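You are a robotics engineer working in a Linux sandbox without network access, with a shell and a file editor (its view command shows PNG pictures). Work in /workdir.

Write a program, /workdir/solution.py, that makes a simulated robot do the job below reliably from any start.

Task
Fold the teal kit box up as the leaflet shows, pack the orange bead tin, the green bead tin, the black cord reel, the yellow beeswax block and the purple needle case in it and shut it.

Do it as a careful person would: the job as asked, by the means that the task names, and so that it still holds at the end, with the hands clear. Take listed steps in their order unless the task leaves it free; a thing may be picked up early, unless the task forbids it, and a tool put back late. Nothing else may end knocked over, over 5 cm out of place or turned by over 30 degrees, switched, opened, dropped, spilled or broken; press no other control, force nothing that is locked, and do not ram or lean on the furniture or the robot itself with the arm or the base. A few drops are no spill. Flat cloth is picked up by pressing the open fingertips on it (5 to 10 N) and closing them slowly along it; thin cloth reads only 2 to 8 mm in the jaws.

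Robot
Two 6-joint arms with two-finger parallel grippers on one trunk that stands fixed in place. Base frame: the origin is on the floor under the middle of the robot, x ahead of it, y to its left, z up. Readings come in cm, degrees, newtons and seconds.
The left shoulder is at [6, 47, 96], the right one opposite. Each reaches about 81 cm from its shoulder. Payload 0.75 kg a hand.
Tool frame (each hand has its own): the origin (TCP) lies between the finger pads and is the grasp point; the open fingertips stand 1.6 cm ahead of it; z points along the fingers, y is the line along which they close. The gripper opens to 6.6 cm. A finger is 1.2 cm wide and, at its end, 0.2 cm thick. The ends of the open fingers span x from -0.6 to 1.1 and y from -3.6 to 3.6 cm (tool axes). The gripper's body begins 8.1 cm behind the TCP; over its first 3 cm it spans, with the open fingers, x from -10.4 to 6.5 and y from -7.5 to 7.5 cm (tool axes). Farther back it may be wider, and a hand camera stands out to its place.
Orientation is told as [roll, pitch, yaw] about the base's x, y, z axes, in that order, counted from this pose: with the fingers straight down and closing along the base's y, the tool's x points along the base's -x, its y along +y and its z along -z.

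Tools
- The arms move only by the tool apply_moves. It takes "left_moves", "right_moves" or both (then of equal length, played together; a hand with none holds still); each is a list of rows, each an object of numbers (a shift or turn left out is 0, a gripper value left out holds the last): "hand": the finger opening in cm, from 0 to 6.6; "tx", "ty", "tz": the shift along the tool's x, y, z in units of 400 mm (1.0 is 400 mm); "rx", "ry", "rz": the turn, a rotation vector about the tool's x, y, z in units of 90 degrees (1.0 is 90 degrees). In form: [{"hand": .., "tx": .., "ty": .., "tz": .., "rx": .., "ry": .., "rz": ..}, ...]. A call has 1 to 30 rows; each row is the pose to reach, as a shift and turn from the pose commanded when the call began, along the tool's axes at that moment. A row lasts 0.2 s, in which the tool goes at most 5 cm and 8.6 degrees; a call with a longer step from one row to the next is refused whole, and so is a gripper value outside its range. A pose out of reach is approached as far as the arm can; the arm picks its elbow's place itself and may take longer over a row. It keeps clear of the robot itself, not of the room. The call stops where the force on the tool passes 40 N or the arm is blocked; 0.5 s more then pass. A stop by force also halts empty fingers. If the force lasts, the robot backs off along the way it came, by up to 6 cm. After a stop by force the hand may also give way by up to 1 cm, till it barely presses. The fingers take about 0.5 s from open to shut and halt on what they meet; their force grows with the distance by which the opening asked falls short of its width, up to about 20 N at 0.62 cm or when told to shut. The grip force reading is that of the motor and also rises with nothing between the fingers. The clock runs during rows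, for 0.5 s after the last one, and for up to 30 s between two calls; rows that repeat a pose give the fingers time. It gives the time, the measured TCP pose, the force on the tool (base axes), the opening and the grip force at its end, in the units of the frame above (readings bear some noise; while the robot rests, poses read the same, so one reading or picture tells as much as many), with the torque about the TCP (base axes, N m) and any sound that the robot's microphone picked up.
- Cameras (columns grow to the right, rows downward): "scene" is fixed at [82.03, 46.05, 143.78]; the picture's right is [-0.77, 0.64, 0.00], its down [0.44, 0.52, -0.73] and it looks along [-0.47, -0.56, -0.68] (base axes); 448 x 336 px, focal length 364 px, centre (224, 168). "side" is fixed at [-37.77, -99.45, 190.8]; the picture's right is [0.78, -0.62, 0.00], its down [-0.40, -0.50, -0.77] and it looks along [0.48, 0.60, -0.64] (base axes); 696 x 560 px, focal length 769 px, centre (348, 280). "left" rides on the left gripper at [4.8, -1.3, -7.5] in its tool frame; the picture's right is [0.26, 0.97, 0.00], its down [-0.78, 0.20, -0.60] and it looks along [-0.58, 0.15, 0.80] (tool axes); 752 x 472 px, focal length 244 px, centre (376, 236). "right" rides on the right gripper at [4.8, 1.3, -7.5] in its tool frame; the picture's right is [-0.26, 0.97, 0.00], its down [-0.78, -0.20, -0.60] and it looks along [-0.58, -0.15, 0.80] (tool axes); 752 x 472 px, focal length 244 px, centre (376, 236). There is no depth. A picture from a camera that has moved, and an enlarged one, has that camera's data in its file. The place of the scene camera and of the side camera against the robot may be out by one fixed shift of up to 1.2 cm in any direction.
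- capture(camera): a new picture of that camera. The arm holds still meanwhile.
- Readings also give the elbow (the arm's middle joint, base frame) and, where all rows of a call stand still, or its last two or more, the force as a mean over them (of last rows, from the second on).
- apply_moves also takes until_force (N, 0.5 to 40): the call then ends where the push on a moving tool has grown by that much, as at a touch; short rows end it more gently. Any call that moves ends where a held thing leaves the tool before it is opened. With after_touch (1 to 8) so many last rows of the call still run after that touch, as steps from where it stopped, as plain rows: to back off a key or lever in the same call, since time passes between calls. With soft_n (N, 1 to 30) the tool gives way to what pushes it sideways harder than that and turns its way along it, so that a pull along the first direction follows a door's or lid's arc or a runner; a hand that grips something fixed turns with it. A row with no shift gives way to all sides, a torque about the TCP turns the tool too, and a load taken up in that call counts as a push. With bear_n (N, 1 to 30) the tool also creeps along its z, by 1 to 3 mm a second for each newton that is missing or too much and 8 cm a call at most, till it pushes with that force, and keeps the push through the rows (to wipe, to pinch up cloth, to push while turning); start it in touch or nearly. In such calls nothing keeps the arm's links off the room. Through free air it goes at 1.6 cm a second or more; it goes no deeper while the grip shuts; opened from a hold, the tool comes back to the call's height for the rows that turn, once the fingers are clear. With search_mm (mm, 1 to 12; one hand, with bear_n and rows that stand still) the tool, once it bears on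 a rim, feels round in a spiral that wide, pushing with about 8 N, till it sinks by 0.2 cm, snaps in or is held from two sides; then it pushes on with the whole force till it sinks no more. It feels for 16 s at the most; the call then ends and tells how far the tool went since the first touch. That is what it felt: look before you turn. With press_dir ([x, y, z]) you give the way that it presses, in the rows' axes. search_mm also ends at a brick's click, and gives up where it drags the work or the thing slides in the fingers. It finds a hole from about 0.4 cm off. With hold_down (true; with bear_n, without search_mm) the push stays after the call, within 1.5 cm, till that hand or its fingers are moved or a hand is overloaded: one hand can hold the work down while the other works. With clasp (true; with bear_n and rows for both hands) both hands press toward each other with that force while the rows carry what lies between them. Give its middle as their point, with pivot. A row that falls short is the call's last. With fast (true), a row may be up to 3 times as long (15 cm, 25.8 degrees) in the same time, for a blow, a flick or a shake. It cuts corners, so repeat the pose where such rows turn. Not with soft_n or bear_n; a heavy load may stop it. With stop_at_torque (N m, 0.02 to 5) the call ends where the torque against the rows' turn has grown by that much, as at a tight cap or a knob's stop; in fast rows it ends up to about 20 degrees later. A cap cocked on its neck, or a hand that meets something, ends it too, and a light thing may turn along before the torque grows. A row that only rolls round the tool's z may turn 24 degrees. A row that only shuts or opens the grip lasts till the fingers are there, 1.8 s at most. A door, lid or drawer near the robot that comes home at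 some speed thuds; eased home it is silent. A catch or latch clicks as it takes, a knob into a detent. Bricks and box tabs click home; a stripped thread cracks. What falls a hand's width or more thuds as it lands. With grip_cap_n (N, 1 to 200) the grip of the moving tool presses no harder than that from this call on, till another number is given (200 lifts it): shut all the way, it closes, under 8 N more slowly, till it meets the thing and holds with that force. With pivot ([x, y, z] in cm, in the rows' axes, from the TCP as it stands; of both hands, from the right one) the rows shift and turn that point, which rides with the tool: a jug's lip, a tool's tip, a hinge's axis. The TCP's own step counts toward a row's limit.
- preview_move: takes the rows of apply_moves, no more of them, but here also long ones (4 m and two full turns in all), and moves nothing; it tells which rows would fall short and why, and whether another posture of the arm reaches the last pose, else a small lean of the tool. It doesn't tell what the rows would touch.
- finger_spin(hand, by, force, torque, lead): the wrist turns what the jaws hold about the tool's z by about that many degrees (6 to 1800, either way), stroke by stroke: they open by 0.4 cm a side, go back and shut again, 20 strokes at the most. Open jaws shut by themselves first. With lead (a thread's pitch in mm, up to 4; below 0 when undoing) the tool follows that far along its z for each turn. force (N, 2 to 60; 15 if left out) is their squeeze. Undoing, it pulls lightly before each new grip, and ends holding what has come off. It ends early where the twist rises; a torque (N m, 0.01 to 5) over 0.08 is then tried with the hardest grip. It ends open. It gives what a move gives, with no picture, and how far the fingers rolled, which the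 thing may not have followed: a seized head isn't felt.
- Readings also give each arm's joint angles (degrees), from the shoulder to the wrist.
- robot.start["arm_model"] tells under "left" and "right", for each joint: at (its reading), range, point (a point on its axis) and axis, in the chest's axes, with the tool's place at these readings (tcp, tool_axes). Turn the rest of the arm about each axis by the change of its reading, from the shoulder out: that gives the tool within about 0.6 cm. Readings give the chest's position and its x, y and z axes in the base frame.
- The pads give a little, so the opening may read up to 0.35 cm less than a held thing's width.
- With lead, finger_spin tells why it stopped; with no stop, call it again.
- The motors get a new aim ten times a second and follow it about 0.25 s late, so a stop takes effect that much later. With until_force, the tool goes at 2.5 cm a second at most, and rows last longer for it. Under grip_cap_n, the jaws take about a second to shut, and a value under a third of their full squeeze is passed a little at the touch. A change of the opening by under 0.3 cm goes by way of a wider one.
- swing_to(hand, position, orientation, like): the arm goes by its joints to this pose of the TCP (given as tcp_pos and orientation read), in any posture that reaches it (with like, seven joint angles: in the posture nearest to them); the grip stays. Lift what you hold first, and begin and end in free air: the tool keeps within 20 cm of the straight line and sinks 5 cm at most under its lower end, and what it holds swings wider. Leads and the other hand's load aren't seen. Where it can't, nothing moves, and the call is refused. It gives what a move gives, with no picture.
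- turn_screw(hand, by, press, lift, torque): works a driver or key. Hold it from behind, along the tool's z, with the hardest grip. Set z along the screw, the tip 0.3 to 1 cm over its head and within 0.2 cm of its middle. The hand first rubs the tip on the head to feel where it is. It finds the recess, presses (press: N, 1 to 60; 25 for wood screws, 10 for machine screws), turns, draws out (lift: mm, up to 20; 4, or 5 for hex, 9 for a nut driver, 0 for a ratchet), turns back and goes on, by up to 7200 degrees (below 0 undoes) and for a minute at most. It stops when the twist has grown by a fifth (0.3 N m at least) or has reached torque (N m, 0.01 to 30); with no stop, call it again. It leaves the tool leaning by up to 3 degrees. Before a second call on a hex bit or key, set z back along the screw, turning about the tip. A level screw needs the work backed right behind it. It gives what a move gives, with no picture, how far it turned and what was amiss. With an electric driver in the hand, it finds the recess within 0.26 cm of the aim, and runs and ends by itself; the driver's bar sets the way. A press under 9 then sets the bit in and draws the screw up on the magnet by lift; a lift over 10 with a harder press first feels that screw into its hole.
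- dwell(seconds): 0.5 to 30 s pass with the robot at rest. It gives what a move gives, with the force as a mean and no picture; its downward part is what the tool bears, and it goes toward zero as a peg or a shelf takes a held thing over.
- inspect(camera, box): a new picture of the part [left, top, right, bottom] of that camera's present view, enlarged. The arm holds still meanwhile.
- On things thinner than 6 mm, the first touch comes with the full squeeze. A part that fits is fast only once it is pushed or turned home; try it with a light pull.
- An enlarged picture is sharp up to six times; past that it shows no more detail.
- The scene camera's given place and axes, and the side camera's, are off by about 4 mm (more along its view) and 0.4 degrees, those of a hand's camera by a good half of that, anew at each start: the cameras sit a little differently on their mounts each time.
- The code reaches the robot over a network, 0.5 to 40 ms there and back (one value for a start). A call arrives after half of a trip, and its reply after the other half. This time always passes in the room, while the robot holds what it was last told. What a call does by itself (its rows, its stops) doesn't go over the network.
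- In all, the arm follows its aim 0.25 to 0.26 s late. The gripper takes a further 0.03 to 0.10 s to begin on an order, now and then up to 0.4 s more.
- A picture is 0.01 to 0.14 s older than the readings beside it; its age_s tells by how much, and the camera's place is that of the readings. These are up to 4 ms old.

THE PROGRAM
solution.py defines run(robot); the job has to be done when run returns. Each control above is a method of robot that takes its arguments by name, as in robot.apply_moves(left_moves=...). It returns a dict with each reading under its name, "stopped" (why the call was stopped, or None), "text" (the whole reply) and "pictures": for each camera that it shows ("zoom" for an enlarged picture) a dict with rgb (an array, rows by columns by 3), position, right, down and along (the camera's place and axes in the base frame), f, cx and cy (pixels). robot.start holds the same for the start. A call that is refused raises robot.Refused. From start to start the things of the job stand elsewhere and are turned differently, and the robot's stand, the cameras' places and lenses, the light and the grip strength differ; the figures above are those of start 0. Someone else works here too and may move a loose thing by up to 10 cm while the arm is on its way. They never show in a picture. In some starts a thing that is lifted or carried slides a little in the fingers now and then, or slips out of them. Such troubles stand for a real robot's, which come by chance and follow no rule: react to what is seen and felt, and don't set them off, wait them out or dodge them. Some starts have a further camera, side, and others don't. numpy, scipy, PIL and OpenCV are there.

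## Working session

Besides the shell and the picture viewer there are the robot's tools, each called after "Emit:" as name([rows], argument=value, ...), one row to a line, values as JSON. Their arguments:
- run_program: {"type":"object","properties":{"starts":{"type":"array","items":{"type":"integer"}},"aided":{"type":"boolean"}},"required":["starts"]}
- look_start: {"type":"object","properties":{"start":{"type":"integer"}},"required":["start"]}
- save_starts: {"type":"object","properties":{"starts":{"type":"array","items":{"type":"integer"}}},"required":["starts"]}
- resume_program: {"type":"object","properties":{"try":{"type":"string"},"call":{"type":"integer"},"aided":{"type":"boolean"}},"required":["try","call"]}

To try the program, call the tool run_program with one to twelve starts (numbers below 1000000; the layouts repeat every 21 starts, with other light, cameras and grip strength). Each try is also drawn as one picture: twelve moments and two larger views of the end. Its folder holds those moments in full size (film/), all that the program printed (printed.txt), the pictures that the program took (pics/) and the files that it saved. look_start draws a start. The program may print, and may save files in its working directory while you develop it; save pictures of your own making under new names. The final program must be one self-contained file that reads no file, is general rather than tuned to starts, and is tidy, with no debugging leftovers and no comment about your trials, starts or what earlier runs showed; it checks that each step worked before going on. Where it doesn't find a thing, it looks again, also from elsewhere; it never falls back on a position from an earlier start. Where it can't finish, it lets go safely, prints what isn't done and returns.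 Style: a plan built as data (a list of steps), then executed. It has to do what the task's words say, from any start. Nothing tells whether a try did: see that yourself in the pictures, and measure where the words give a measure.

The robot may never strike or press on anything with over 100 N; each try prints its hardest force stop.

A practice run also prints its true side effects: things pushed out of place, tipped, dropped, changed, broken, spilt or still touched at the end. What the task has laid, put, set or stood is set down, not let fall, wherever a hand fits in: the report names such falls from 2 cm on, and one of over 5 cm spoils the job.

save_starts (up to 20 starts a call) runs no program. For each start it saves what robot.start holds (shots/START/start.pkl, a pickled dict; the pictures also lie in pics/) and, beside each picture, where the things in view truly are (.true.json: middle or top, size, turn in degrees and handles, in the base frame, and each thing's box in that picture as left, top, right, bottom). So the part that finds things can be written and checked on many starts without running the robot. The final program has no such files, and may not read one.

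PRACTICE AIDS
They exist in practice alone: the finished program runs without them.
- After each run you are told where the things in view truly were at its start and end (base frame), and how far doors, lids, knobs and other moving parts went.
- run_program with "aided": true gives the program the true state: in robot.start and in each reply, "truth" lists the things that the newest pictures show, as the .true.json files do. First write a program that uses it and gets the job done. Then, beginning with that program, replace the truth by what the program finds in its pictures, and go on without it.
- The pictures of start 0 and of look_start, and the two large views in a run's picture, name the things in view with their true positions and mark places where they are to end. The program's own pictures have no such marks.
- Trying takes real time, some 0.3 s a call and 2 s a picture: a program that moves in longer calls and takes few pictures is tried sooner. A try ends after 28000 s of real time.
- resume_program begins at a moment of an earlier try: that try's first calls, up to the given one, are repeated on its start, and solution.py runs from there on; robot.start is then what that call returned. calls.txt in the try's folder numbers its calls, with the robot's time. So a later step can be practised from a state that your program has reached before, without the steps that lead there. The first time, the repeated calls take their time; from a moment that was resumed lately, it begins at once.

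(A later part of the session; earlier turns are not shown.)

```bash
        here = norm(wrap(PLACES - box.place) * [1, 1, 0.25], axis=1)
        for k, hold in enumerate(holds):
            held = self.room.leeway_at('left', [hold, hold.shifted(UP * 6)], np.vstack([PLACES, box.place])) > 0.6
            first, last, length = (part[held[LINKS[0]] & held[LINKS[1]]] for part in LINKS)
            links.append((first + k * count, last + k * count, length * (toll[first] + toll[last]) / 4))
            links += [(np.arange(count) + k * count, np.arange(count) + j * count, np.full(count, 45.0)) for j in range(k)]
            if held[-1]:
                starts.append(k * count + np.where(held[:-1], here, 999).argmin())
        if not starts:
            raise Trouble('the box is out of reach')
        first, last, cost = (np.concatenate(part) for part in zip(*links))
        graph = sparse.csr_matrix((cost, (first, last)), shape=(count * len(holds),) * 2)
        costs, sources, _ = csgraph.dijkstra(graph, False, starts, return_predecessors=True, min_only=True)
        worth, still = np.zeros(count), np.ones(count, bool)
        for i, task in enumerate(tasks[:7]):
            if task not in self.maps:
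                self.maps[task] = np.minimum(self.fitness(task, box, PLACES).max(0), self.room.gap_at(box, PLACES) + 0.5)
            still &= self.maps[task] > (1.2 if i else 0.8)
            worth += still * (22 + 3 * np.minimum(self.maps[task], 3)) * bool(task.course(box, 1))
            box = box.folded(task.outcome)
        worth += (14 * np.minimum(self.maps[tasks[0]], 3) - 1e4 * (self.maps[tasks[0]] <= 0.8) - 3 * toll
                  - 35 * sum(self.in_the_way(self.workspace(tasks[0]), PLACES, 2).values()))
        totals = costs - np.tile(worth, len(holds))
        nodes = [totals.argmin()]
        if totals[nodes[0]] > 5e3:
            raise Trouble(f'there is no room to work on the {tasks[0].name}')
        while sources[nodes[0]] >= 0:
            nodes.insert(0, sources[nodes[0]])
        self.note('route', PLACES[nodes[-1] % count], self.maps[tasks[0]][nodes[-1] % count], costs[nodes[-1]], len({node // count for node in nodes}))
        k = nodes[0] // count
        stretch = nodes[:next((i for i, node in enumerate(nodes) if node // count != k), None)]
        return holds[k], PLACES[np.array(stretch) % count]

    def slide(self, hold, places):
        """Slides the box through places."""
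        arm, first = self.left, hold.placed(self.box.place)
        path = [hold.placed(place) for place in places[min(1, len(places) - 1):]]
        self.travel(arm, first.shifted(UP * 7))
        if hold.grip:
            arm.move(first.shifted(UP * 1.2))
            arm.move(first, step=0.5)
            arm.bear(first, press=7, hold=2)
            arm.bear(*path, press=7, hold=3)
        else:
            arm.move(first.shifted(UP * 4).opened(3.5), first.opened(3.5), hold=1)
            arm.move(first, hold=2)
            if arm.width < 0.08:
                return arm.rise(9)
            arm.move(*[way.shifted(UP * 0.15) for way in [first] + path], angle=7)
            arm.move(path[-1], hold=1)
            arm.move(path[-1].opened(3), hold=1)
        arm.rise(9)
        packed = [thing for thing in self.things if self.inside(thing)]
        before, self.box = self.box, self.box.moved(places[-1])
        for thing in packed:
            self.things[thing][:2] = self.box.at(*(on_table(self.things[thing]) - before.origin) @ before.axes)[:2]

    def clear_away(self, points, places):
        """Puts aside the things that these points of the box would touch at these places."""
        swept = np.concatenate([points @ turn(UP * place[2]).T + place * [1, 1, 0] for place in [self.box.place, *places]])
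        blocking = [thing for thing, touched in self.in_the_way(points, places, 0.8).items() if touched.any()]
        for thing in blocking:
            spots = self.free_spots(thing, swept)
            spots[:, 3] += 0.3 * spots[:, 1] + 0.1 * norm(spots[:, :2] - self.things[thing][:2], axis=1)
            self.note('aside', thing.name)
            self.transfer(thing, spots, 0)
        return bool(blocking)

    def make_ready(self, tasks):
        """Brings the box to a place where the first task can be done, and tells how to do it there."""
        for _ in range(7):
            if self.ready(tasks[0]):
                if self.clear_away(self.workspace(tasks[0]), self.box.place[None]):
                    self.look()
                if self.ready(tasks[0]):
                    return tasks[0].choices[self.fitness(tasks[0], self.box, self.box.place[None]).argmax()]
            hold, places = self.choose_route(tasks)
            if self.clear_away(self.box.moved(ZERO).points(FACES), places[min(2, len(places) - 1):]):
                self.look()
            self.slide(hold, places)
            self.look()
        raise Trouble(f"the box doesn't get to a place for the {tasks[0].name}")

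    # ------------------------------------------------------------ moving the things

    def free_spots(self, thing, taken):
        """Places on the table for a thing, as rows of x, y, direction and cost."""
        spots = grid_points((29, self.rightmost), (13, 14), 2.5, 0).reshape(-1, 3)
        others = np.array([on_table(place) for other, place in self.things.items() if other is not thing])
        room = np.minimum.reduce([distance_to(spots, taken) - 1, distance_to(spots, others) - 1.5,
                                  lookup(self.room.to_clutter, spots)]) - thing.radius
        return np.array([(x, y, angle, -min(spare, 4)) for (x, y, _), spare in zip(spots, room) if spare > 1.5
                         for angle in range(0, 360, 45)]).reshape(-1, 4)

    def grasps(self, thing, arm):
        """Ways to grasp the thing where it lies, for the thing at the origin, each with its cost."""
        place = self.things[thing]
        others = [(on_table(spot), other.radius * 0.9) for other, spot in self.things.items() if other is not thing]
        card, options = self.box.points(FACES), []
        low_card = card[card[:, 2] < TABLE + 6]
        for closing in range(0, 360, 15 if thing.length == thing.width else 90):
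            across = thing.width if closing % 180 else thing.length
            opening = min(WIDE, across + 2)
            tips = on_table(place) + np.outer([1, -1], level(place[2] + closing)) * (opening / 2 + 0.4)
            room = min(distance_to(tips, low_card).min() - 0.5, *[norm(tips - at, axis=1).min() - radius for at, radius in others])
            for lean in (0, -12, 12, -24, 24, -35, 35):
                way = Way(on_table(ZERO, 0.55 + 0.6 * abs(sin(lean))), turn(level(closing) * lean) @ aim_tool(-UP, level(closing)), grip=opening)
                spare = self.room.leeway_at(arm.side, [way, way.shifted(UP * 7)], place[None])[0]
                if spare > 0.4:
                    options.append((abs(lean) / 8 + 4 * (across > thing.width) - min(spare, 2.5) - 3 * min(room, 1.5), closing, way))
        return options

    def choose_transfer(self, thing, targets, floor):
        """The arm, the grasp and the target for the cheapest way of moving a thing to one of the targets."""
        options, place = [], self.things[thing]
        for arm in self.arms:
            grasps = sorted(self.grasps(thing, arm), key=lambda option: option[0])
            for cost, closing, way in grasps[:None if floor else 12]:
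                places = targets[:, :3] - UP * (closing + 90 if thing.length == thing.width else 0)
                spare = self.room.leeway_at(arm.side, [way, way.shifted(UP * 6)], places)
                costs = cost + targets[:, 3] - np.minimum(spare, 2.5) + abs(wrap(places[:, 2] - place[2])) / 120
                if not (floor and closing % 180 == 0 and thing.length != thing.width):
                    options += [(costs[i] + (arm is self.right), arm, way, places[i]) for i in np.argsort(costs) if spare[i] > 0.4][:6]
        for _, arm, way, target in sorted(options, key=lambda option: option[0])[:150]:
            for height in (3.0, 5.3)[bool(floor):]:
                ends = [way.shifted(UP * height).placed(spot) for spot in (place, target)]
                path = between(*ends, 3, 20)
                room = self.room.clearance(arm.side, np.array([w.tcp for w in path]), np.array([w.rot for w in path]), self.box, 0)
                if room.min() > -0.1:
                    return arm, way, target, height
        return None

    def transfer(self, thing, targets, floor):
        """Moves a thing to the best of some targets; False if no hand can get it to any of them."""
        for _ in range(4):
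            choice = self.choose_transfer(thing, targets, floor) if len(targets) else None
            if not choice:
                return False
            arm, way, target, height = choice
            before = self.things[thing]
            self.travel(arm, way.placed(before).shifted(UP * 7))
            seen = measure_thing(thing, self.shoot(arm), before[:2], self.room.bare(self.box))
            self.note('measured', arm.side, before, seen, target)
            if seen is None:
                self.seek(thing)
                continue
            seen[2] = before[2] + wrap(seen[2] - before[2], 90) * (thing.length != thing.width)
            self.things[thing] = seen
            if norm(seen[:2] - before[:2]) < 1.5 and abs(seen[2] - before[2]) < 20:
                break
        self.carry(arm, thing, way.placed(self.things[thing]), way.placed(target).shifted(UP * floor), height - floor)
        self.things[thing] = target.copy()
        return True

    def carry(self, arm, thing, pick, put, height):
        """Picks a thing up, carries it low and sets it down."""
        arm.settle(pick.shifted(UP * 2.6), within=0.15)
        arm.move(pick, step=1, hold=1)
        arm.move(pick.opened(0), hold=3, grip_cap_n=12)
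        width, above = arm.width, put.shifted(UP * height).opened(0)
        for way in (None, pick._replace(point=np.append(pick.point[:2], above.point[2]), grip=0), above):
            if way:
                arm.move(way, step=2.2)
            self.note('carry', arm.width)
            if not thing.width - 0.5 < arm.width < thing.length + 0.3:
                raise Trouble(f"the {thing.name} isn't in the hand")
        arm.settle(above, within=0.15)
        arm.move(put.opened(0), step=1, hold=2)
        arm.move(put.opened(width + 0.9), hold=2, grip_cap_n=200)
        arm.move(put.shifted(UP * 6).opened(None))
        arm.rise(10)

    # ------------------------------------------------------------ carrying out the plan

    def attempt(self, tasks):
        """One go at the first of the tasks, and a look at what came of it."""
        task = tasks[0]
        try:
            choice = self.make_ready(tasks)
            expected = task.attempt(self, choice) or {}
        except Trouble as trouble:
            print(f'{task.name}: {trouble}')
            self.let_go()
            expected = {}
        self.look({name: expected.get(name, self.box[name]) for name in task.outcome})
        if isinstance(task, Pack) and not self.spot([task.thing], self.views):
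            self.seek(task.thing)

    def carry_out(self, tasks, later):
        """Works on a step's tasks, the handiest first, until all are done."""
        tries = {task: task.tries for task in tasks}
        while pending := [task for task in tasks if not task.done(self)]:
            pending.sort(key=lambda task: (tries[task] == task.tries, not self.ready(task)))
            if not tries[pending[0]]:
                raise Trouble(f"the {pending[0].name} doesn't stay as it should")
            tries[pending[0]] -= 1
            self.attempt(pending + later)


FLAT_DOUBT = np.array([20, 20, 30] + [0.01] * (STATE - 3))
LOOSE_CAMERA = np.array([2, 2, 2, 0.06, 0.06, 0.06])
SEEN_WELL = [name for name in NAMES if name not in ('wall top', 'inner wall', 'flap')]


def run(robot):
    job, plan = Job(robot), make_plan()
    try:
        job.survey()
        while plan:
            job.carry_out(plan[0][1], [task for _, tasks in plan[1:] for task in tasks])
            plan.pop(0)
    except Trouble as trouble:
        print(f'Stopped, because {trouble}. Not done: ' + '; '.join(text for text, _ in plan) + '.')
        job.let_go()
E
cat > dev/harness.py <<'E'


# ---- development harness
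import time as _time, pickle as _pickle, base64 as _b64, traceback as _tb, zlib as _zlib
SHORT=dict(zip(NAMES[1:],'FW WT IW BW LID FL LS LF LB LW RS RF RB RW'.split()))
def _f(v):
    if isinstance(v,np.ndarray): return str(np.round(v,2).tolist()).replace(' ','')
    return '%.2f'%v if isinstance(v,(float,np.floating)) else str(v)
class Spy:
    def __init__(s,r): s.r,s.start,s.Refused,s.n,s.T,s.t,s.pics=r,r.start,r.Refused,CALL0,{},r.start.get('time',0),0; s.eat(r.start)
    def eat(s,rep):
        s.t=rep.get('time',s.t)
        for t in rep.get('truth',[]): s.T[t['name'].replace('teal kit box ','').replace('lid wing','wing').replace('lid flap','flap')]=t
    def __getattr__(s,name):
        def f(**k):
            s.n+=1; rep=getattr(s.r,name)(**k); s.eat(rep)
            if rep.get('stopped'): LOG.append('  STOP '+rep['stopped'][:130])
            if rep.get('heard'): LOG.append('  heard '+str(rep['heard']))
            return rep
        return f
LOG=[]
def _true(spy,names=None):
    T=spy.T
    if 'teal kit box' not in T: return ''
    b=T['teal kit box']; return ' '.join('%s%.0f'%(v,T[k]['now']) for k,v in SHORT.items() if k in T and (k in names if names else abs(T[k]['now'])>1))+' @%.1f,%.1f,%.0f t%.0f'%(*b['centre'][:2],b['yaw'],b['tilt'])
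def _note(s,*v):
    a=s.active; names=list(getattr(s,'cur',Task).outcome)
    if names and names[0] in('wall top','front wall'): names=['front wall','wall top','inner wall']
    if names and names[0] in('back wall',): names=['back wall','lid','flap']
    LOG.append('  %d %s w%.2f g%.0f F%.0f | %s'%(s.robot.n,' '.join(map(_f,v)),a.width,a.squeeze,a.reply[a.side+'_contact_force'][2],_true(s.robot,names or ['x'])))
    open('log.txt','w').write('\n'.join(LOG))
Job.note=_note
def _state(job,plan):
    return dict(err=[a.errors for a in job.arms],box=job.box.state,things={t.name:p for t,p in job.things.items()},parked=job.parked,rightmost=job.rightmost,
        clutter=_zlib.compress(np.packbits(job.room.to_clutter==0).tobytes()),edge=job.room.far_edge[0].astype(np.float16),table=job.room.table.astype(np.float16),step=len(plan),mount=[a.mount for a in job.arms],sent=[tuple(a.sent) for a in job.arms])
def _restore(job,plan,c):
    for a,e,m,sent in zip(job.arms,c['err'],c['mount'],c['sent']): a.errors=e; a.mount=m; a.take_stock(); a.sent=Way(*sent)
    job.box=Box(c['box']); job.things={t:c['things'][t.name] for t in THINGS}; job.parked=c['parked']; job.rightmost=c['rightmost']
    m=np.unpackbits(np.frombuffer(_zlib.decompress(c['clutter']),np.uint8))[:MAP_SHAPE[0]*MAP_SHAPE[1]].reshape(MAP_SHAPE)>0
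    job.room.to_clutter=ndimage.distance_transform_edt(~m)*MAP_CELL; job.room.far_edge=np.tile(c['edge'].astype(float),(MAP_SHAPE[0],1)); job.room.table=c['table'].astype(float)
    del plan[:len(plan)-c['step']]
_attempt=Job.attempt
def _att(job,tasks):
    job.cur=tasks[0]; LOG.append('# %s call %d t=%.0f'%(tasks[0].name,job.robot.n,job.robot.t))
    open('ck_%d.pkl'%job.robot.n,'wb').write(_pickle.dumps(_state(job,job.plan)))
    try: _attempt(job,tasks)
    finally:
        LOG.append('= est '+' '.join('%s%.0f'%(v,job.box[k]) for k,v in SHORT.items() if abs(job.box[k])>1)+' @%.1f,%.1f,%.0f'%tuple(job.box.place)); LOG.append('= tru '+_true(job.robot))
        SUM.append(SHORT.get(tasks[0].name,tasks[0].name.split()[0])+('%.0f'%job.box[tasks[0].name] if tasks[0].name in SHORT else '+' if tasks[0].done(job) else '-')); job.note('end')
    if _time.time()-T0>LIMIT: raise Trouble('dev time limit')
Job.attempt=_att
SUM=[]; T0=_time.time()
def print(*a): LOG.append('! '+' '.join(map(str,a))[:300]); SUM.append('!')
def run(robot):
    import builtins
    if CK:
        c=_pickle.loads(_b64.b64decode(CK)); robot.start['pictures']={s:dict(position=ZERO,right=X,down=Y,along=UP) for s in SHOULDER}
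    job,plan=Job(Spy(robot)),make_plan(); job.plan=plan
    try:
        if CK: _restore(job,plan,c)
        else:
            job.survey(); T=job.robot.T
            LOG.append('survey '+_f(job.box.place)+' '+_true(job.robot)+' '+' '.join(_f(p[:2]-T[t.name]['centre'][:2]) for t,p in job.things.items() if t.name in T))
            cv2.imwrite('map.png',(np.exp(TopView(job.views,MAP_POINTS,job.room.bare(job.box)).light)*120*(1+0*MAP_POINTS[...,0])+100*(job.room.to_clutter==0))[::-1,::-1])
        while plan and len(make_plan())-len(plan)<STOP:
            job.carry_out(plan[0][1],[t for _,ts in plan[1:] for t in ts]); plan.pop(0)
        open('ck_%d.pkl'%job.robot.n,'wb').write(_pickle.dumps(_state(job,plan)))
    except Trouble as e: LOG.append('TROUBLE %s'%e); SUM.append('TROUBLE %s'%str(e)[:80]); job.let_go()
    except Exception: LOG.append(_tb.format_exc()); SUM.append('CRASH '+_tb.format_exc()[-200:])
    open('log.txt','w').write('\n'.join(LOG))
    builtins.print(*SUM,'| calls',job.robot.n,'t %.0f real %.0f cpu %.0f'%(job.robot.t,_time.time()-T0,_time.process_time()))
E
cat > mk.py <<'E'
#!/usr/bin/env python3
"""mk.py final | mk.py STOP [LIMIT] [try call]"""
import sys,glob,base64,py_compile,os,time
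os.chdir('/workdir'); s=''.join(open(f).read() for f in sorted(glob.glob('src/*.py')))
if sys.argv[1]!='final':
    a=sys.argv[1:]; ck=base64.b64encode(open(f'runs/{a[2]}/ck_{a[3]}.pkl','rb').read()).decode() if len(a)>2 else ''
    s+=f'\nSTOP={a[0]}\nLIMIT={a[1] if len(a)>1 else 3000}\nCALL0={a[3] if ck else 0}\nCK={ck!r}\n'+open('dev/harness.py').read()
    if os.path.exists('dev/extra.py'): s+=open('dev/extra.py').read()
open('solution.py','w').write(s); py_compile.compile('solution.py',doraise=True); print(time.strftime('%H:%M'),len(s.splitlines()))
E
chmod +x mk.py; ./mk.py 1; python3 -m pyflakes solution.py 2>&1 | head; head -5 runs/077_start4/calls.txt
```

```text
00:37 1883
python3.13: No module named pyflakes
1 1.4 s swing_to
2 1.5 s capture
3 1.6 s capture
4 4.2 s swing_to
5 4.2 s capture
```

```bash
cd /workdir && ls && wc -l src/* dev/harness.py && cat mk.py && cat src/a_core.py
```

```text
__pycache__
dev
mk.py
mk.sh
pics
runs
shots
solution.py
src
start0
  330 src/a_core.py
  334 src/b_box.py
  239 src/c_room.py
  416 src/d_tasks.py
  488 src/e_job.py
   71 dev/harness.py
 1878 total
#!/usr/bin/env python3
"""mk.py final | mk.py STOP [LIMIT] [try call]"""
import sys,glob,base64,py_compile,os,time
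os.chdir('/workdir'); s=''.join(open(f).read() for f in sorted(glob.glob('src/*.py')))
if sys.argv[1]!='final':
    a=sys.argv[1:]; ck=base64.b64encode(open(f'runs/{a[2]}/ck_{a[3]}.pkl','rb').read()).decode() if len(a)>2 else ''
    s+=f'\nSTOP={a[0]}\nLIMIT={a[1] if len(a)>1 else 3000}\nCALL0={a[3] if ck else 0}\nCK={ck!r}\n'+open('dev/harness.py').read()
    if os.path.exists('dev/extra.py'): s+=open('dev/extra.py').read()
open('solution.py','w').write(s); py_compile.compile('solution.py',doraise=True); print(time.strftime('%H:%M'),len(s.splitlines()))
"""Folds a flat mailer box, packs five things in it and shuts it.

The left hand folds; the right hand steadies the box and fetches far things. A model of the
box (its place and the angle of every crease) is fitted to the hand cameras' pictures after
each step, and a step is repeated until the model shows that it is done.
Lengths are in cm, angles in degrees (joint angles in radians), forces in newtons.
"""
import re
from typing import NamedTuple

import cv2
import numpy as np
from scipy import ndimage, sparse
from scipy.sparse import csgraph
from scipy.spatial import KDTree
from scipy.spatial.transform import Rotation

# ---------------------------------------------------------------- geometry

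TABLE = 74.0
CARD = 0.28
X, Y, UP = np.eye(3)
ZERO = np.zeros(3)
norm = np.linalg.norm


class Trouble(Exception):
    """A step can't be carried out as things stand."""


def sin(angle):
    return np.sin(np.radians(angle))


def cos(angle):
    return np.cos(np.radians(angle))


def heading(angle):
    return np.array([cos(angle), sin(angle)])


def bearing(vector):
    return np.degrees(np.arctan2(vector[1], vector[0]))


def wrap(angle, half=180.0):
    return (angle + half) % (2 * half) - half


def turn(vector):
    """Rotation matrices of rotation vectors in degrees."""
    return Rotation.from_rotvec(np.radians(vector)).as_matrix()


def turn_between(first, second):
    """The rotation vector, in the first frame's axes, that leads to the second."""
    return np.degrees(Rotation.from_matrix(first.T @ second).as_rotvec())


def aim_tool(along, closing):
    """Tool axes with the fingers along one direction, closing along another."""
    z = along / norm(along)
    y = closing - z * (closing @ z)
    y = y / norm(y)
    return np.column_stack([np.cross(y, z), y, z])


def level(angle):
    return np.array([cos(angle), sin(angle), 0])


def on_table(place, height=0.0):
    return np.array([place[0], place[1], TABLE + height])


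def densify(table, steps):
    """Rows between those of a table, so that no column changes by more than its step."""
    table, rows = np.array(table, float), []
    for first, last in zip(table, table[1:]):
        count = int(np.ceil(max(abs(last - first) / steps)))
        rows += list(np.linspace(first, last, count + 1)[:-1])
    return rows + [table[-1]]


# ---------------------------------------------------------------- the arms

SHOULDER = {'left': np.array([6.0, 47, 96]), 'right': np.array([6.0, -47, 96])}
UPPER_ARM = np.array([5.955, 0, 30])
FOREARM = 30.0
HAND = 19.97
FLANGE = np.array([[0, 0, 1.0], [0, 1, 0], [-1, 0, 0]])
FINGERS_DOWN = np.diag([-1.0, 1, -1])
JOINT_LOW = np.radians([-172, -101, 5, -172, 12, -172])
JOINT_HIGH = np.radians([172, 68, 175, 172, 124, 172])
JOINT_STIFFNESS = np.array([80, 160, 240, 60, 200, 10.0])
JOINT_FRICTION = np.radians([0.27, 0.79, 0.44, 0.13, 0.1, 0.32])
JOINT_SAG = np.radians([0, 0.17, 0.18, 1.1, 0.3, 0])
TIP = 1.69
TIPS = UP * TIP
WIDE = 6.6


def forward(side, q):
    """TCP, tool axes, and a point and the direction of each joint's axis."""
    frames = [np.eye(3)]
    for axis, angle in zip((UP, Y, Y, X, Y, X), np.degrees(q) - [0, 0, 90, 0, 0, 0]):
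        frames.append(frames[-1] @ turn(axis * angle))
    shoulder = SHOULDER[side]
    elbow = shoulder + frames[2] @ UPPER_ARM
    wrist = elbow + frames[3][:, 0] * FOREARM
    axes = np.array([frame[:, i] for frame, i in zip(frames, (2, 1, 1, 0, 1, 0))])
    points = np.array([shoulder, shoulder, elbow, wrist, wrist, wrist])
    return wrist + frames[6][:, 0] * HAND, frames[6] @ FLANGE, points, axes


def inverse(side, tcp, rot):
    """Joint angles and the wrist's distance from the shoulder, for one pose or many."""
    w = tcp - rot[..., 2] * HAND - SHOULDER[side]
    upper, slant = norm(UPPER_ARM), np.arctan2(UPPER_ARM[0], UPPER_ARM[2])
    stretch = norm(w, axis=-1)
    d = np.clip(stretch, 5, upper + FOREARM - 0.01)
    waist = np.arctan2(w[..., 1], w[..., 0])
    lift = (np.arctan2(norm(w[..., :2], axis=-1), w[..., 2]) - slant
            - np.arccos((upper ** 2 + d ** 2 - FOREARM ** 2) / (2 * upper * d)))
    elbow = np.pi + slant - np.arccos((upper ** 2 + FOREARM ** 2 - d ** 2) / (2 * upper * FOREARM))
    forearm = Rotation.from_euler('ZY', np.stack([waist, lift + elbow - np.pi / 2], -1)).as_matrix()
    m = np.swapaxes(forearm, -1, -2) @ rot @ FLANGE.T
    return np.stack([waist, lift, elbow, np.arctan2(m[..., 1, 0], -m[..., 2, 0]),
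                     np.arccos(np.clip(m[..., 0, 0], -1, 1)),
                     np.arctan2(m[..., 0, 1], m[..., 0, 2])], -1), stretch


class Way(NamedTuple):
    """A waypoint: the point `tip` of the tool is at `point` and pushes with `force`."""
    point: np.ndarray
    rot: np.ndarray
    tip: np.ndarray = TIPS
    grip: float = None
    force: np.ndarray = ZERO

    @property
    def tcp(self):
        return self.point - self.rot @ self.tip

    def shifted(self, by):
        return self._replace(point=self.point + by)

    def pushing(self, force):
        return self._replace(force=force)

    def opened(self, grip):
        return self._replace(grip=grip)

    def placed(self, place):
        """This waypoint when what it belongs to is moved from the origin to (x, y, yaw)."""
        axes = turn(UP * place[2])
        return self._replace(point=axes @ self.point + [place[0], place[1], 0], rot=axes @ self.rot)


def between(first, last, step, angle):
    """Evenly spaced waypoints that lead from one to another."""
    start = first.tcp + first.rot @ last.tip
    spin = turn_between(first.rot, last.rot)
    count = int(np.ceil(max(norm(last.point - start) / step, norm(spin) / angle,
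                            norm(last.force - first.force) / 6, 0.5)))
    return [Way(start + (last.point - start) * t, first.rot @ turn(spin * t), last.tip, last.grip,
                first.force + (last.force - first.force) * t)
            for t in np.arange(1, count + 1) / count]


class Arm:
    """One arm, driven in true coordinates: zero errors, sag, friction and give are allowed for."""

    def __init__(self, robot, side):
        self.robot, self.side, self.reply = robot, side, robot.start
        self.signs = np.array([-1, 1, 1, -1, 1, -1]) if side == 'left' else np.ones(6)
        self.errors = np.zeros(12)  # six joint zeros, then the camera's shift and turn
        self.heard = []
        tcp, rot = self.read_pose()
        picture = robot.start['pictures'][side]
        self.mount = rot.T @ (picture['position'] - tcp), rot.T @ camera_axes(picture)
        self.take_stock()

    def read_pose(self):
        angles = self.reply[self.side + '_orientation']
        rot = Rotation.from_euler('xyz', angles, degrees=True).as_matrix() @ FINGERS_DOWN
        return np.array(self.reply[self.side + '_tcp_pos']), rot

    @property
    def joints(self):
        return inverse(self.side, *self.read_pose())[0] + self.errors[:6]

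    @property
    def width(self):
        return self.reply[self.side + '_gripper_width']

    @property
    def squeeze(self):
        return self.reply[self.side + '_gripper_force']

    def where(self, tip=TIPS):
        """The waypoint at which the tool really is."""
        tcp, rot = forward(self.side, self.joints)[:2]
        return Way(tcp + rot @ tip, rot, tip)

    def take_stock(self):
        """Starts anew from the measured pose, as the robot does after a stop."""
        self.way, self.goal, self.sent = self.where(), self.joints, Way(*self.read_pose(), ZERO)
        self.sliding, self.trim = np.zeros(6), np.zeros(6)

    def command(self, way, follow=True):
        """The pose to order so that the tool comes to rest at this waypoint."""
        q = inverse(self.side, way.tcp, way.rot)[0] + self.trim
        _, rot, points, axes = forward(self.side, q)
        torque = np.sum(axes * np.cross(way.point - points, way.force), 1) / 100
        if follow:
            self.sliding = np.clip(self.sliding + wrap(np.degrees(q - self.goal)) / 0.15, -1, 1)
            if norm(way.force) > 1:
                self.sliding[1:3] = np.clip(torque[1:3] / 0.6, -1, 1)
        self.goal = q
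        masses = ((0.8, (points[1] + points[2]) / 2, 2), (0.7, 0.45 * points[2] + 0.55 * points[3], 3),
                  (0.75, points[3] + rot @ [-1, 0, 7], 6))
        weight = sum(mass * np.sum(axes * np.cross(centre - points, -UP), 1) * (np.arange(6) < carriers)
                     for mass, centre, carriers in masses) * 0.0981
        order = (q - self.errors[:6] + JOINT_FRICTION * self.sliding - JOINT_SAG * weight
                 + torque / JOINT_STIFFNESS)
        return Way(*forward(self.side, order)[:2], ZERO, way.grip)

    def call(self, name, **arguments):
        self.reply = getattr(self.robot, name)(**arguments)
        self.heard.append(self.reply.get('heard', ''))
        return self.reply['stopped']

    def swing(self, way):
        """Goes by the joints to a waypoint in free air."""
        self.goal, self.trim = self.joints, np.zeros(6)
        order = self.command(way)
        angles = Rotation.from_matrix(order.rot @ FINGERS_DOWN).as_euler('xyz', degrees=True)
        like = np.degrees(np.insert(self.goal * self.signs, 2, 0))
        try:
            stopped = self.call('swing_to', hand=self.side, position=order.point.tolist(),
                                orientation=angles.tolist(), like=like.tolist())
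        except self.robot.Refused as refusal:
            self.take_stock()
            raise Trouble(f'the {self.side} arm finds no way: {refusal}')
        self.way, self.sent = way, order
        if stopped:
            self.take_stock()
            raise Trouble(stopped)

    def send(self, orders, **options):
        """Plays ordered poses as rows; a stop because the jaws lost touch is no mishap."""
        steps, last = [], self.sent
        for order in orders:
            steps += between(last, order, 4.7, 8.2)
            last = order
        while steps:
            rows, batch, steps = [], steps[:30], steps[30:]
            for order in batch:
                shift = self.sent.rot.T @ (order.point - self.sent.point) / 40
                spin = turn_between(self.sent.rot, order.rot) / 90
                rows.append(dict(zip(('tx', 'ty', 'tz', 'rx', 'ry', 'rz'), map(float, (*shift, *spin)))))
                if order.grip is not None:
                    rows[-1]['hand'] = float(np.clip(order.grip, 0, WIDE))
            if 'bear_n' in options:
                options.update(press_dir=(self.sent.rot.T @ -UP).tolist(), hold_down=True)
            stopped = self.call('apply_moves', **{self.side + '_moves': rows}, **options)
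            self.sent = batch[-1]
            if stopped:
                row = re.search(r'row (\d+)', stopped)
                if not (row and 'held thing' in stopped):
                    self.take_stock()
                    raise Trouble(stopped)
                self.sent, rest = Way(*self.read_pose(), ZERO), batch[int(row[1]):] + steps
                steps = between(self.sent, rest[0], 4.7, 8.2) + rest[1:] if rest else []

    def spread(self, ways, step, angle):
        path = []
        for way in ways:
            path += between(path[-1] if path else self.way, way, step, angle)
        return path

    def move(self, *ways, hold=0, step=2.5, angle=6, **options):
        """Follows waypoints in straight lines and stays for `hold` more rows."""
        path = self.spread(ways, step, angle)
        orders = [self.command(way) for way in path]
        self.way = path[-1]
        self.send(orders + orders[-1:] * hold, **options)

    def bear(self, *ways, press, pull=ZERO, hold=0, **options):
        """Follows waypoints while the robot keeps the tool pressed down with a set force."""
        before, force = self.way.force, pull - UP * press
        path = self.spread([way.pushing(before) for way in ways], 3, 6)
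        path += path[-1:] * hold
        orders = []
        for i, way in enumerate(path):
            plain = self.command(way, False)
            order = self.command(way.pushing(before + (force - before) * min(1, (i + 1) / min(3, len(path)))), False)
            orders.append(order.shifted(UP * (plain.point - order.point + (plain.rot - order.rot) @ way.tip)[2]))
        self.way = path[-1].pushing(force)
        self.send(orders, bear_n=press, **options)
        self.sent = self.command(self.way)

    def settle(self, *ways, within=0.1, tries=3, **options):
        """Moves to a waypoint, then corrects what the readings show to be left over."""
        self.move(*ways, hold=1, **options)
        way = self.way
        for _ in range(tries):
            if norm(way.point - self.where(way.tip).point) < within:
                break
            left_over = inverse(self.side, way.tcp, way.rot)[0] - self.joints
            self.trim = np.clip(self.trim + 0.8 * left_over, -0.05, 0.05)
            self.move(way, hold=1)

    def rise(self, height):
        """Lets go, lifts the fingertips to this height over the table and opens the hand."""
        way = self.way.pushing(ZERO).opened(min(WIDE, self.width + 0.9))
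        lift = max(0, TABLE + height - way.point[2])
        self.move(way, way.shifted(UP * lift * 0.7), way.shifted(UP * lift).opened(WIDE),
                  step=3, hold=1, grip_cap_n=200)

    def wait(self, seconds):
        self.call('dwell', seconds=seconds)


def camera_axes(picture):
    axes = np.column_stack([picture['right'], picture['down'], picture['along']])
    return Rotation.from_matrix(axes).as_matrix()
```

```bash
cd /workdir && cat src/b_box.py
```

```text
# ---------------------------------------------------------------- the box model

def rectangle(half, near, far):
    return [(-half, near), (half, near), (half, far), (-half, far)]


def blank_panels():
    """name: (parent, a point of the crease, the direction away from it, outlines) in the flat blank."""
    tabs = [[(s * 3.05, -15.5), (s * 3.25, -15.8), (s * 6.45, -15.8), (s * 6.6, -15.5)] for s in (1, -1)]
    panels = {
        'base': (None, (0, 0), (0, 1), [rectangle(8.65, -6.4, 6.4)]),
        'front wall': ('base', (0, -6.4), (0, -1), [rectangle(8.8, -10.7, -6.4)]),
        'wall top': ('front wall', (0, -10.7), (0, -1), [rectangle(8.43, -11.35, -10.7)]),
        'inner wall': ('wall top', (0, -11.35), (0, -1),
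                       [[(-8.15, -15.5), (8.15, -15.5), (8.42, -11.35), (-8.42, -11.35)]] + tabs),
        'back wall': ('base', (0, 6.4), (0, 1), [rectangle(8.75, 6.4, 10.75)]),
        'lid': ('back wall', (0, 10.75), (0, 1), [rectangle(8.2, 10.75, 22.55)]),
        'flap': ('lid', (0, 22.55), (0, 1), [[(-7.8, 22.55), (7.8, 22.55), (6.6, 26.15), (-6.6, 26.15)]]),
    }
    for name, s in (('left', -1), ('right', 1)):
        for part, parent, point, away, outline in (
                ('side', 'base', (8.65, 0), (1, 0), [(8.65, -6.1), (13, -6.1), (13, 6.15), (8.65, 6.15)]),
                ('front ear', name + ' side', (10.8, -6.1), (0, -1),
                 [(8.95, -6.1), (8.95, -11.65), (11.85, -11.65), (12.85, -9.7), (12.85, -6.1)]),
                ('back ear', name + ' side', (10.8, 6.15), (0, 1),
                 [(8.95, 6.15), (8.95, 11.2), (11.8, 11.2), (12.85, 9.25), (12.85, 6.15)]),
                ('wing', 'lid', (8.2, 18), (1, 0),
                 [(8.2, 11.45), (9.4, 11.9), (10.3, 12.95), (11.75, 15.35), (11.75, 20.65), (8.2, 21.95)])):
            mirror = np.array([s, 1])
            panels[f'{name} {part}'] = (parent, mirror * point, mirror * away, [mirror * outline])
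    return panels


PANELS = blank_panels()
NAMES = list(PANELS)
SLOT = {name: i + 2 for i, name in enumerate(NAMES) if i}  # a state is x, y, yaw and the creases' angles
STATE = len(NAMES) + 2


def blank_shapes():
    """Points along the card's edges, points on its faces, and the planes that bound each piece."""
    edges, faces, planes, owners = [], [], [], []
    for i, (_, _, _, outlines) in enumerate(PANELS.values()):
        for outline in outlines:
            corners = np.array(outline, float)
            bounds = [(0, 0, 1, CARD), (0, 0, -1, 0)]
            for a, b in zip(corners, np.roll(corners, -1, 0)):
                length = norm(b - a)
                along = (b - a) / length
                out = np.array([along[1], -along[0]])
                out *= np.sign(out @ (a - corners.mean(0)))
                bounds.append((*out, 0, out @ a))
                if length > 1:
                    edges += [(i, *(a + along * t), z, *along, 0) for z in (0, CARD)
                              for t in np.linspace(0.3, length - 0.3, int(length / 0.55))]
            grid = np.mgrid[-12.6:13:1.4, -15.1:26:1.4].reshape(2, -1).T
            inside = np.all([grid @ bound[:2] < bound[3] for bound in bounds[2:]], 0)
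            faces += [(i, *point, CARD / 2) for point in grid[inside]]
            planes.append(bounds + bounds[-1:] * (8 - len(bounds)))
            owners.append(i)
    return np.array(edges), np.array(faces), np.array(planes), np.array(owners)


def carried_by():
    """Entry [i, j] tells whether panel i turns with crease j."""
    table = np.eye(len(NAMES), dtype=bool)
    for i, name in enumerate(NAMES[1:], 1):
        table[i] |= table[NAMES.index(PANELS[name][0])]
    return table


EDGES, FACES, PLANES, PLANE_PANEL = blank_shapes()
EDGE_PANEL = EDGES[:, 0].astype(int)
CARRIED = carried_by()


class Box:
    """The box in one state: where each panel, crease and edge lies."""

    def __init__(self, state):
        self.state = np.array(state, float)
        self.origin, self.axes = on_table(self.state), turn(UP * self.state[2])
        rots, shifts, pivots, hinges = [self.axes], [self.origin], [self.origin], [UP]
        for name in NAMES[1:]:
            parent, point, away, _ = PANELS[name]
            rot, shift = rots[NAMES.index(parent)], shifts[NAMES.index(parent)]
            point = np.array([*point, CARD / 2])
            pivots.append(shift + rot @ point)
            hinges.append(rot @ [away[1], -away[0], 0])
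            rots.append(turn(hinges[-1] * self[name]) @ rot)
            shifts.append(pivots[-1] - rots[-1] @ point)
        self.rots, self.shifts, self.pivots, self.hinges = map(np.array, (rots, shifts, pivots, hinges))

    def __getitem__(self, name):
        return self.state[SLOT[name]]

    def folded(self, angles):
        state = self.state.copy()
        for name, angle in angles.items():
            state[SLOT[name]] = angle
        return Box(state)

    @property
    def place(self):
        return self.state[:3]

    def moved(self, place):
        return Box([*place, *self.state[3:]])

    def at(self, x, y, z=0.0):
        return self.origin + self.axes @ [x, y, z]

    def points(self, table):
        panel = table[:, 0].astype(int)
        return np.einsum('nij,nj->ni', self.rots[panel], table[:, 1:4]) + self.shifts[panel]

    def shows_face(self, eye, rays):
        """Which rays meet a teal face first, rather than a brown edge or nothing."""
        normals = np.einsum('pij,pkj->kpi', self.rots[PLANE_PANEL], PLANES[..., :3])
        depth = PLANES[..., 3].T + np.sum(normals * (self.shifts[PLANE_PANEL] - eye), 2)
        slope = normals.astype(np.float32) @ rays.T.astype(np.float32) + np.float32(1e-9)
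        reach = depth.astype(np.float32)[..., None] / slope
        entries = np.where(slope < 0, reach, np.float32(0))
        entry, leave = entries.max(0), np.where(slope > 0, reach, np.float32(1e6)).min(0)
        hit = np.where((entry < leave) & (entry > 0), entry, np.inf)
        return np.where(entries[:2].max(0) == entry, hit, np.inf).min(0) < np.minimum(hit.min(0) + 1e-4, 1e5)


# ---------------------------------------------------------------- seeing the box

FINGER_OUTLINES = (np.array([(-9, 128), (90, 148), (303, 151), (304, 190), (186, 414), (120, 480), (-9, 480)]),
                   np.array([(456, 192), (615, 273), (760, 297), (760, 480), (495, 480), (481, 440), (439, 215)]))
HAND_LENS = 244.0, np.array([376.0, 236.0])
CAMERA_WOBBLE = np.array([0.03] * 3 + [0.0015] * 3)
ARM_DOUBT = np.array([0.04, 0.03, 0.03, 0.07, 0.07, 0.07, 0.2, 0.2, 0.25, 0.005, 0.005, 0.005])


def finger_outlines(side):
    """The open fingers' outlines in a hand camera, as slopes of the rays."""
    return [(outline - HAND_LENS[1]) / HAND_LENS[0] * [1 if side == 'left' else -1, 1] for outline in FINGER_OUTLINES]


class View:
    """A picture, and the camera's pose as far as the arm's errors are known."""

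    def __init__(self, picture, arm=None):
        self.arm, self.f, self.centre = arm, picture['f'], np.array([picture['cx'], picture['cy']]) - 0.5
        self.rgb = cv2.GaussianBlur(picture['rgb'].astype(np.float32), (0, 0), 0.8)
        self.teal = self.rgb[..., 1:].mean(2) - self.rgb[..., 0]
        self.clear = np.ones(self.teal.shape, np.float32)
        self.eye, self.axes, self.wobble = np.array(picture['position']), camera_axes(picture), np.zeros(6)
        if arm:
            cv2.fillPoly(self.clear, [np.int32(o * self.f + self.centre) for o in finger_outlines(arm.side)], 0)
            rot = self.axes @ arm.mount[1].T
            self.joints = inverse(arm.side, self.eye - rot @ arm.mount[0], rot)[0]
            self.pose_camera()
        is_teal = self.teal > 0.22 * self.rgb[..., 1] + 2
        self.card = np.where(is_teal, 1, np.where(self.rgb.max(2) < 60, 0, -1)).astype(np.float32) * self.clear

    def pose_camera(self):
        arm = self.arm
        tcp, self.tool, self.pivots, self.hinges = forward(arm.side, self.joints + arm.errors[:6])
        self.eye = tcp + self.tool @ (arm.mount[0] + arm.errors[6:9] + self.wobble[:3])
        self.axes = self.tool @ turn(np.degrees(arm.errors[9:] + self.wobble[3:])) @ arm.mount[1]

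    def project(self, points):
        local = (points - self.eye) @ self.axes
        depth = np.maximum(local[..., 2], 0.1)
        return self.centre + self.f * local[..., :2] / depth[..., None], depth

    def rays(self, pixels):
        return np.concatenate([(pixels - self.centre) / self.f, np.ones_like(pixels[..., :1])], -1) @ self.axes.T

    @staticmethod
    def sample(image, pixels):
        return cv2.remap(image, np.clip(pixels, -9, 9999).astype(np.float32), None, cv2.INTER_LINEAR)

    def colours(self, points):
        """The colours at a grid of points; not a number where they can't be seen."""
        pixels, depth = self.project(points)
        seen = (self.sample(self.clear, pixels) > 0.99) & (depth > 5)
        return np.where(seen[..., None], self.sample(self.rgb, pixels) + 8, np.nan)

    def match(self, box, radius, chosen=slice(None)):
        """Looks for the card's visible edges within a distance of where the model has them."""
        index = np.arange(len(EDGES))[chosen]
        points = box.points(EDGES[index])
        pixels, depth = self.project(points)
        along = self.project(points + 0.1 * np.einsum('nij,nj->ni', box.rots[EDGE_PANEL[index]], EDGES[index, 4:]))[0] - pixels
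        length = norm(along, axis=1) + 1e-9
        across = along[:, ::-1] * [1, -1] / length[:, None]
        keep = (depth > 4) & (length * depth > 0.035 * self.f) & (self.sample(self.clear, pixels[None])[0] > 0.99)
        index, pixels, depth, across = index[keep], pixels[keep], depth[keep], across[keep]
        faces = box.shows_face(self.eye, self.rays(np.concatenate([pixels - 0.7 * across, pixels + 0.7 * across])))
        sign = faces[:len(index)].astype(int) - faces[len(index):]
        index, pixels, depth, across = (a[sign != 0] for a in (index, pixels, depth, across * sign[:, None]))
        if not len(index):
            return Matches(self, index, pixels, across, np.zeros(0, bool))
        span = max(2.0, radius * self.f / np.median(depth))
        steps = np.arange(-np.ceil(span) - 2, np.ceil(span) + 2.1, 0.5)
        line = pixels[:, None] + across[:, None] * steps[:, None]
        teal, clear = self.sample(self.teal, line), self.sample(self.clear, line) > 0.99
        drop = teal[:, :-4] - teal[:, 4:]
        inner = np.pad(teal, ((0, 0), (2, 2)), 'edge')
        inner, outer = inner[:, :-8], inner[:, 8:]
        real = (inner > 8) & (inner - outer > 0.6 * (inner + 12)) & clear[:, :-4] & clear[:, 4:]
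        peak = real[:, 1:-1] & (drop[:, 1:-1] >= drop[:, :-2]) & (drop[:, 1:-1] > drop[:, 2:])
        best = np.where(peak, abs(steps[3:-3]), np.inf).argmin(1)
        rows = np.arange(len(index))
        before, top, after = (drop[rows, best + k] for k in range(3))
        offset = steps[3:-3][best] + 0.25 * (before - after) / np.minimum(before - 2 * top + after, -1e-6)
        return Matches(self, index, pixels + across * offset[:, None], across, peak[rows, best])


class Matches(NamedTuple):
    """Edge points that a view should show, where they were seen, and which were found at all."""
    view: View
    index: np.ndarray
    pixels: np.ndarray
    across: np.ndarray
    found: np.ndarray

    def misfit(self, box):
        """Distances of the found edges from the model's, and their slopes by state and by arm error."""
        view, index, across = self.view, self.index[self.found], self.across[self.found]
        points = box.points(EDGES[index])
        pixels, depth = view.project(points)
        error = np.sum((pixels - self.pixels[self.found]) * across, 1) * depth / view.f
        normal = np.column_stack([across, -np.sum(across * (pixels - view.centre), 1) / view.f]) @ view.axes.T

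        def by_turn(pivots, hinges):
            return np.cross(points, normal) @ hinges.T - normal @ np.cross(hinges, pivots).T

        by_state = np.radians(by_turn(box.pivots, box.hinges)) * CARRIED[EDGE_PANEL[index]]
        by_arm = [by_turn(view.pivots, view.hinges), normal @ view.tool, by_turn(view.eye[None], view.tool.T)]
        return error, np.column_stack([normal[:, :2], by_state]), -np.column_stack(by_arm)


def adjust(box, matches, prior, doubt, scale, wobble=CAMERA_WOBBLE, arms=(), rounds=3):
    """Robust least squares over the box's state, each view's wobble and, if given, the arms' errors."""
    first_view = STATE + 12 * len(arms)
    sigma = np.concatenate([doubt, *[ARM_DOUBT] * len(arms), *[wobble] * len(matches)])
    for _ in range(rounds):
        now = np.concatenate([box.state - prior, *[arm.errors for arm in arms], *[m.view.wobble for m in matches]])
        information, pull = np.diag(sigma ** -2.0), now / sigma ** 2
        for k, match in enumerate(matches):
            error, by_state, by_arm = match.misfit(box)
            slopes = np.zeros((len(error), len(sigma)))
            slopes[:, :STATE], slopes[:, first_view + 6 * k:first_view + 6 * k + 6] = by_state, by_arm[:, 6:]
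            if match.view.arm in arms:
                first = STATE + 12 * arms.index(match.view.arm)
                slopes[:, first:first + 12] = by_arm
            weighted = slopes.T / (1 + (error / scale) ** 2) / max(0.12, scale) ** 2
            information += weighted @ slopes
            pull += weighted @ error
        change = -np.linalg.solve(information, pull)
        box = Box(box.state + change[:STATE])
        for k, arm in enumerate(arms):
            arm.errors = arm.errors + change[STATE + 12 * k:STATE + 12 * k + 12]
        for k, match in enumerate(matches):
            match.view.wobble = match.view.wobble + change[first_view + 6 * k:first_view + 6 * k + 6]
            match.view.pose_camera()
    return box, np.sqrt(np.diag(np.linalg.inv(information)))[:STATE]


def refine(box, views, prior, doubt, radii=(1.6, 0.8, 0.4, 0.2), **options):
    """Draws the model onto the edges in the pictures, from coarse to fine."""
    for radius in radii:
        box, spread = adjust(box, [view.match(box, radius) for view in views], prior, doubt, radius / 3, **options)
    return box, spread


def agreement(box, views, radius=0.13, chosen=slice(None)):
    """For each panel, how many edge points are found, and how many should be."""
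    matches = [view.match(box, radius, chosen) for view in views]
    panels = np.concatenate([EDGE_PANEL[m.index] for m in matches])
    found = np.concatenate([m.found for m in matches])
    return np.bincount(panels, found, len(NAMES)), np.bincount(panels, None, len(NAMES))


def merit(box, views, radius=0.13, chosen=slice(None)):
    found, due = agreement(box, views, radius, chosen)
    return found.sum() - 0.4 * due.sum()


def search(box, views, span, yaw_span=180, count=3):
    """Places near the box's where its shape best covers the teal in the pictures."""
    shape = box.moved((0, 0, 0)).points(FACES)

    def scan(points, middle, reach, step, yaws):
        shifts = np.mgrid[-reach:reach + 0.1:step, -reach:reach + 0.1:step, 0:1].reshape(3, -1).T + [*middle, 0]
        results = []
        for yaw in yaws:
            spots = points @ turn(UP * yaw).T + shifts[:, None]
            cover = sum(view.sample(view.card, view.project(spots)[0]).sum(1) for view in views)
            results.append((cover.max(), *shifts[cover.argmax(), :2], wrap(yaw)))
        return sorted(results, reverse=True)

    rough = []
    for _, *place in scan(shape[::3], box.state[:2], span, 2.0, box.state[2] + np.arange(-yaw_span, yaw_span + 1, 10.0)):
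        if len(rough) < count and all(abs(wrap(place[2] - other[2])) > 25 for other in rough):
            rough.append(place)
    return [box.moved(scan(shape, place[:2], 2.1, 0.7, place[2] + np.arange(-9, 10, 3.0))[0][1:]) for place in rough]


def guess_creases(box, views, names, doubt):
    """Tries other angles for some creases and keeps the state that fits best."""
    chosen = CARRIED[EDGE_PANEL][:, [NAMES.index(name) for name in names]].any(1) & (np.arange(len(EDGES)) % 2 == 0)
    ticks = np.arange(0, 111, (5, 11, 18)[min(len(names), 3) - 1])
    trials = [box.folded(dict(zip(names, angles)))
              for angles in np.stack(np.meshgrid(*[ticks] * len(names)), -1).reshape(-1, len(names))]
    trials.sort(key=lambda trial: -merit(trial, views, 0.15 + 0.15 * len(names), chosen))
    fits = [refine(trial, views, trial.state, doubt, (0.6, 0.3, 0.2))[0] for trial in trials[:len(names) + 1]]
    return max([box] + fits, key=lambda fit: merit(fit, views))


def fit_box(box, views, doubt):
    """The state that fits the pictures, its spread, and the share of due edges that were found."""
    prior = box.state
    fits = [refine(box, views, prior, doubt, radii)[0] for radii in ((1.6, 0.8, 0.4, 0.2), (0.5, 0.3, 0.2))]
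    box = max(fits, key=lambda fit: merit(fit, views))
    groups = [['left side'], ['right side'], ['front wall', 'wall top', 'inner wall'], ['back wall', 'lid']]
    groups += [[name] for name in NAMES if name.endswith(('ear', 'wing', 'flap'))]
    for group in groups:
        found, due = agreement(box, views)
        names = [name for name in group if doubt[SLOT[name]] > 5]
        panels = [NAMES.index(name) for name in group]
        if names and any(found[i] < 0.6 * due[i] + 1 for i in panels if NAMES[i] != 'wall top'):
            box = guess_creases(box, views, names, doubt)
    box, spread = refine(box, views, box.state, doubt, (0.2,))
    found, due = agreement(box, views)
    return box, spread, found.sum() / max(due.sum(), 60)
```

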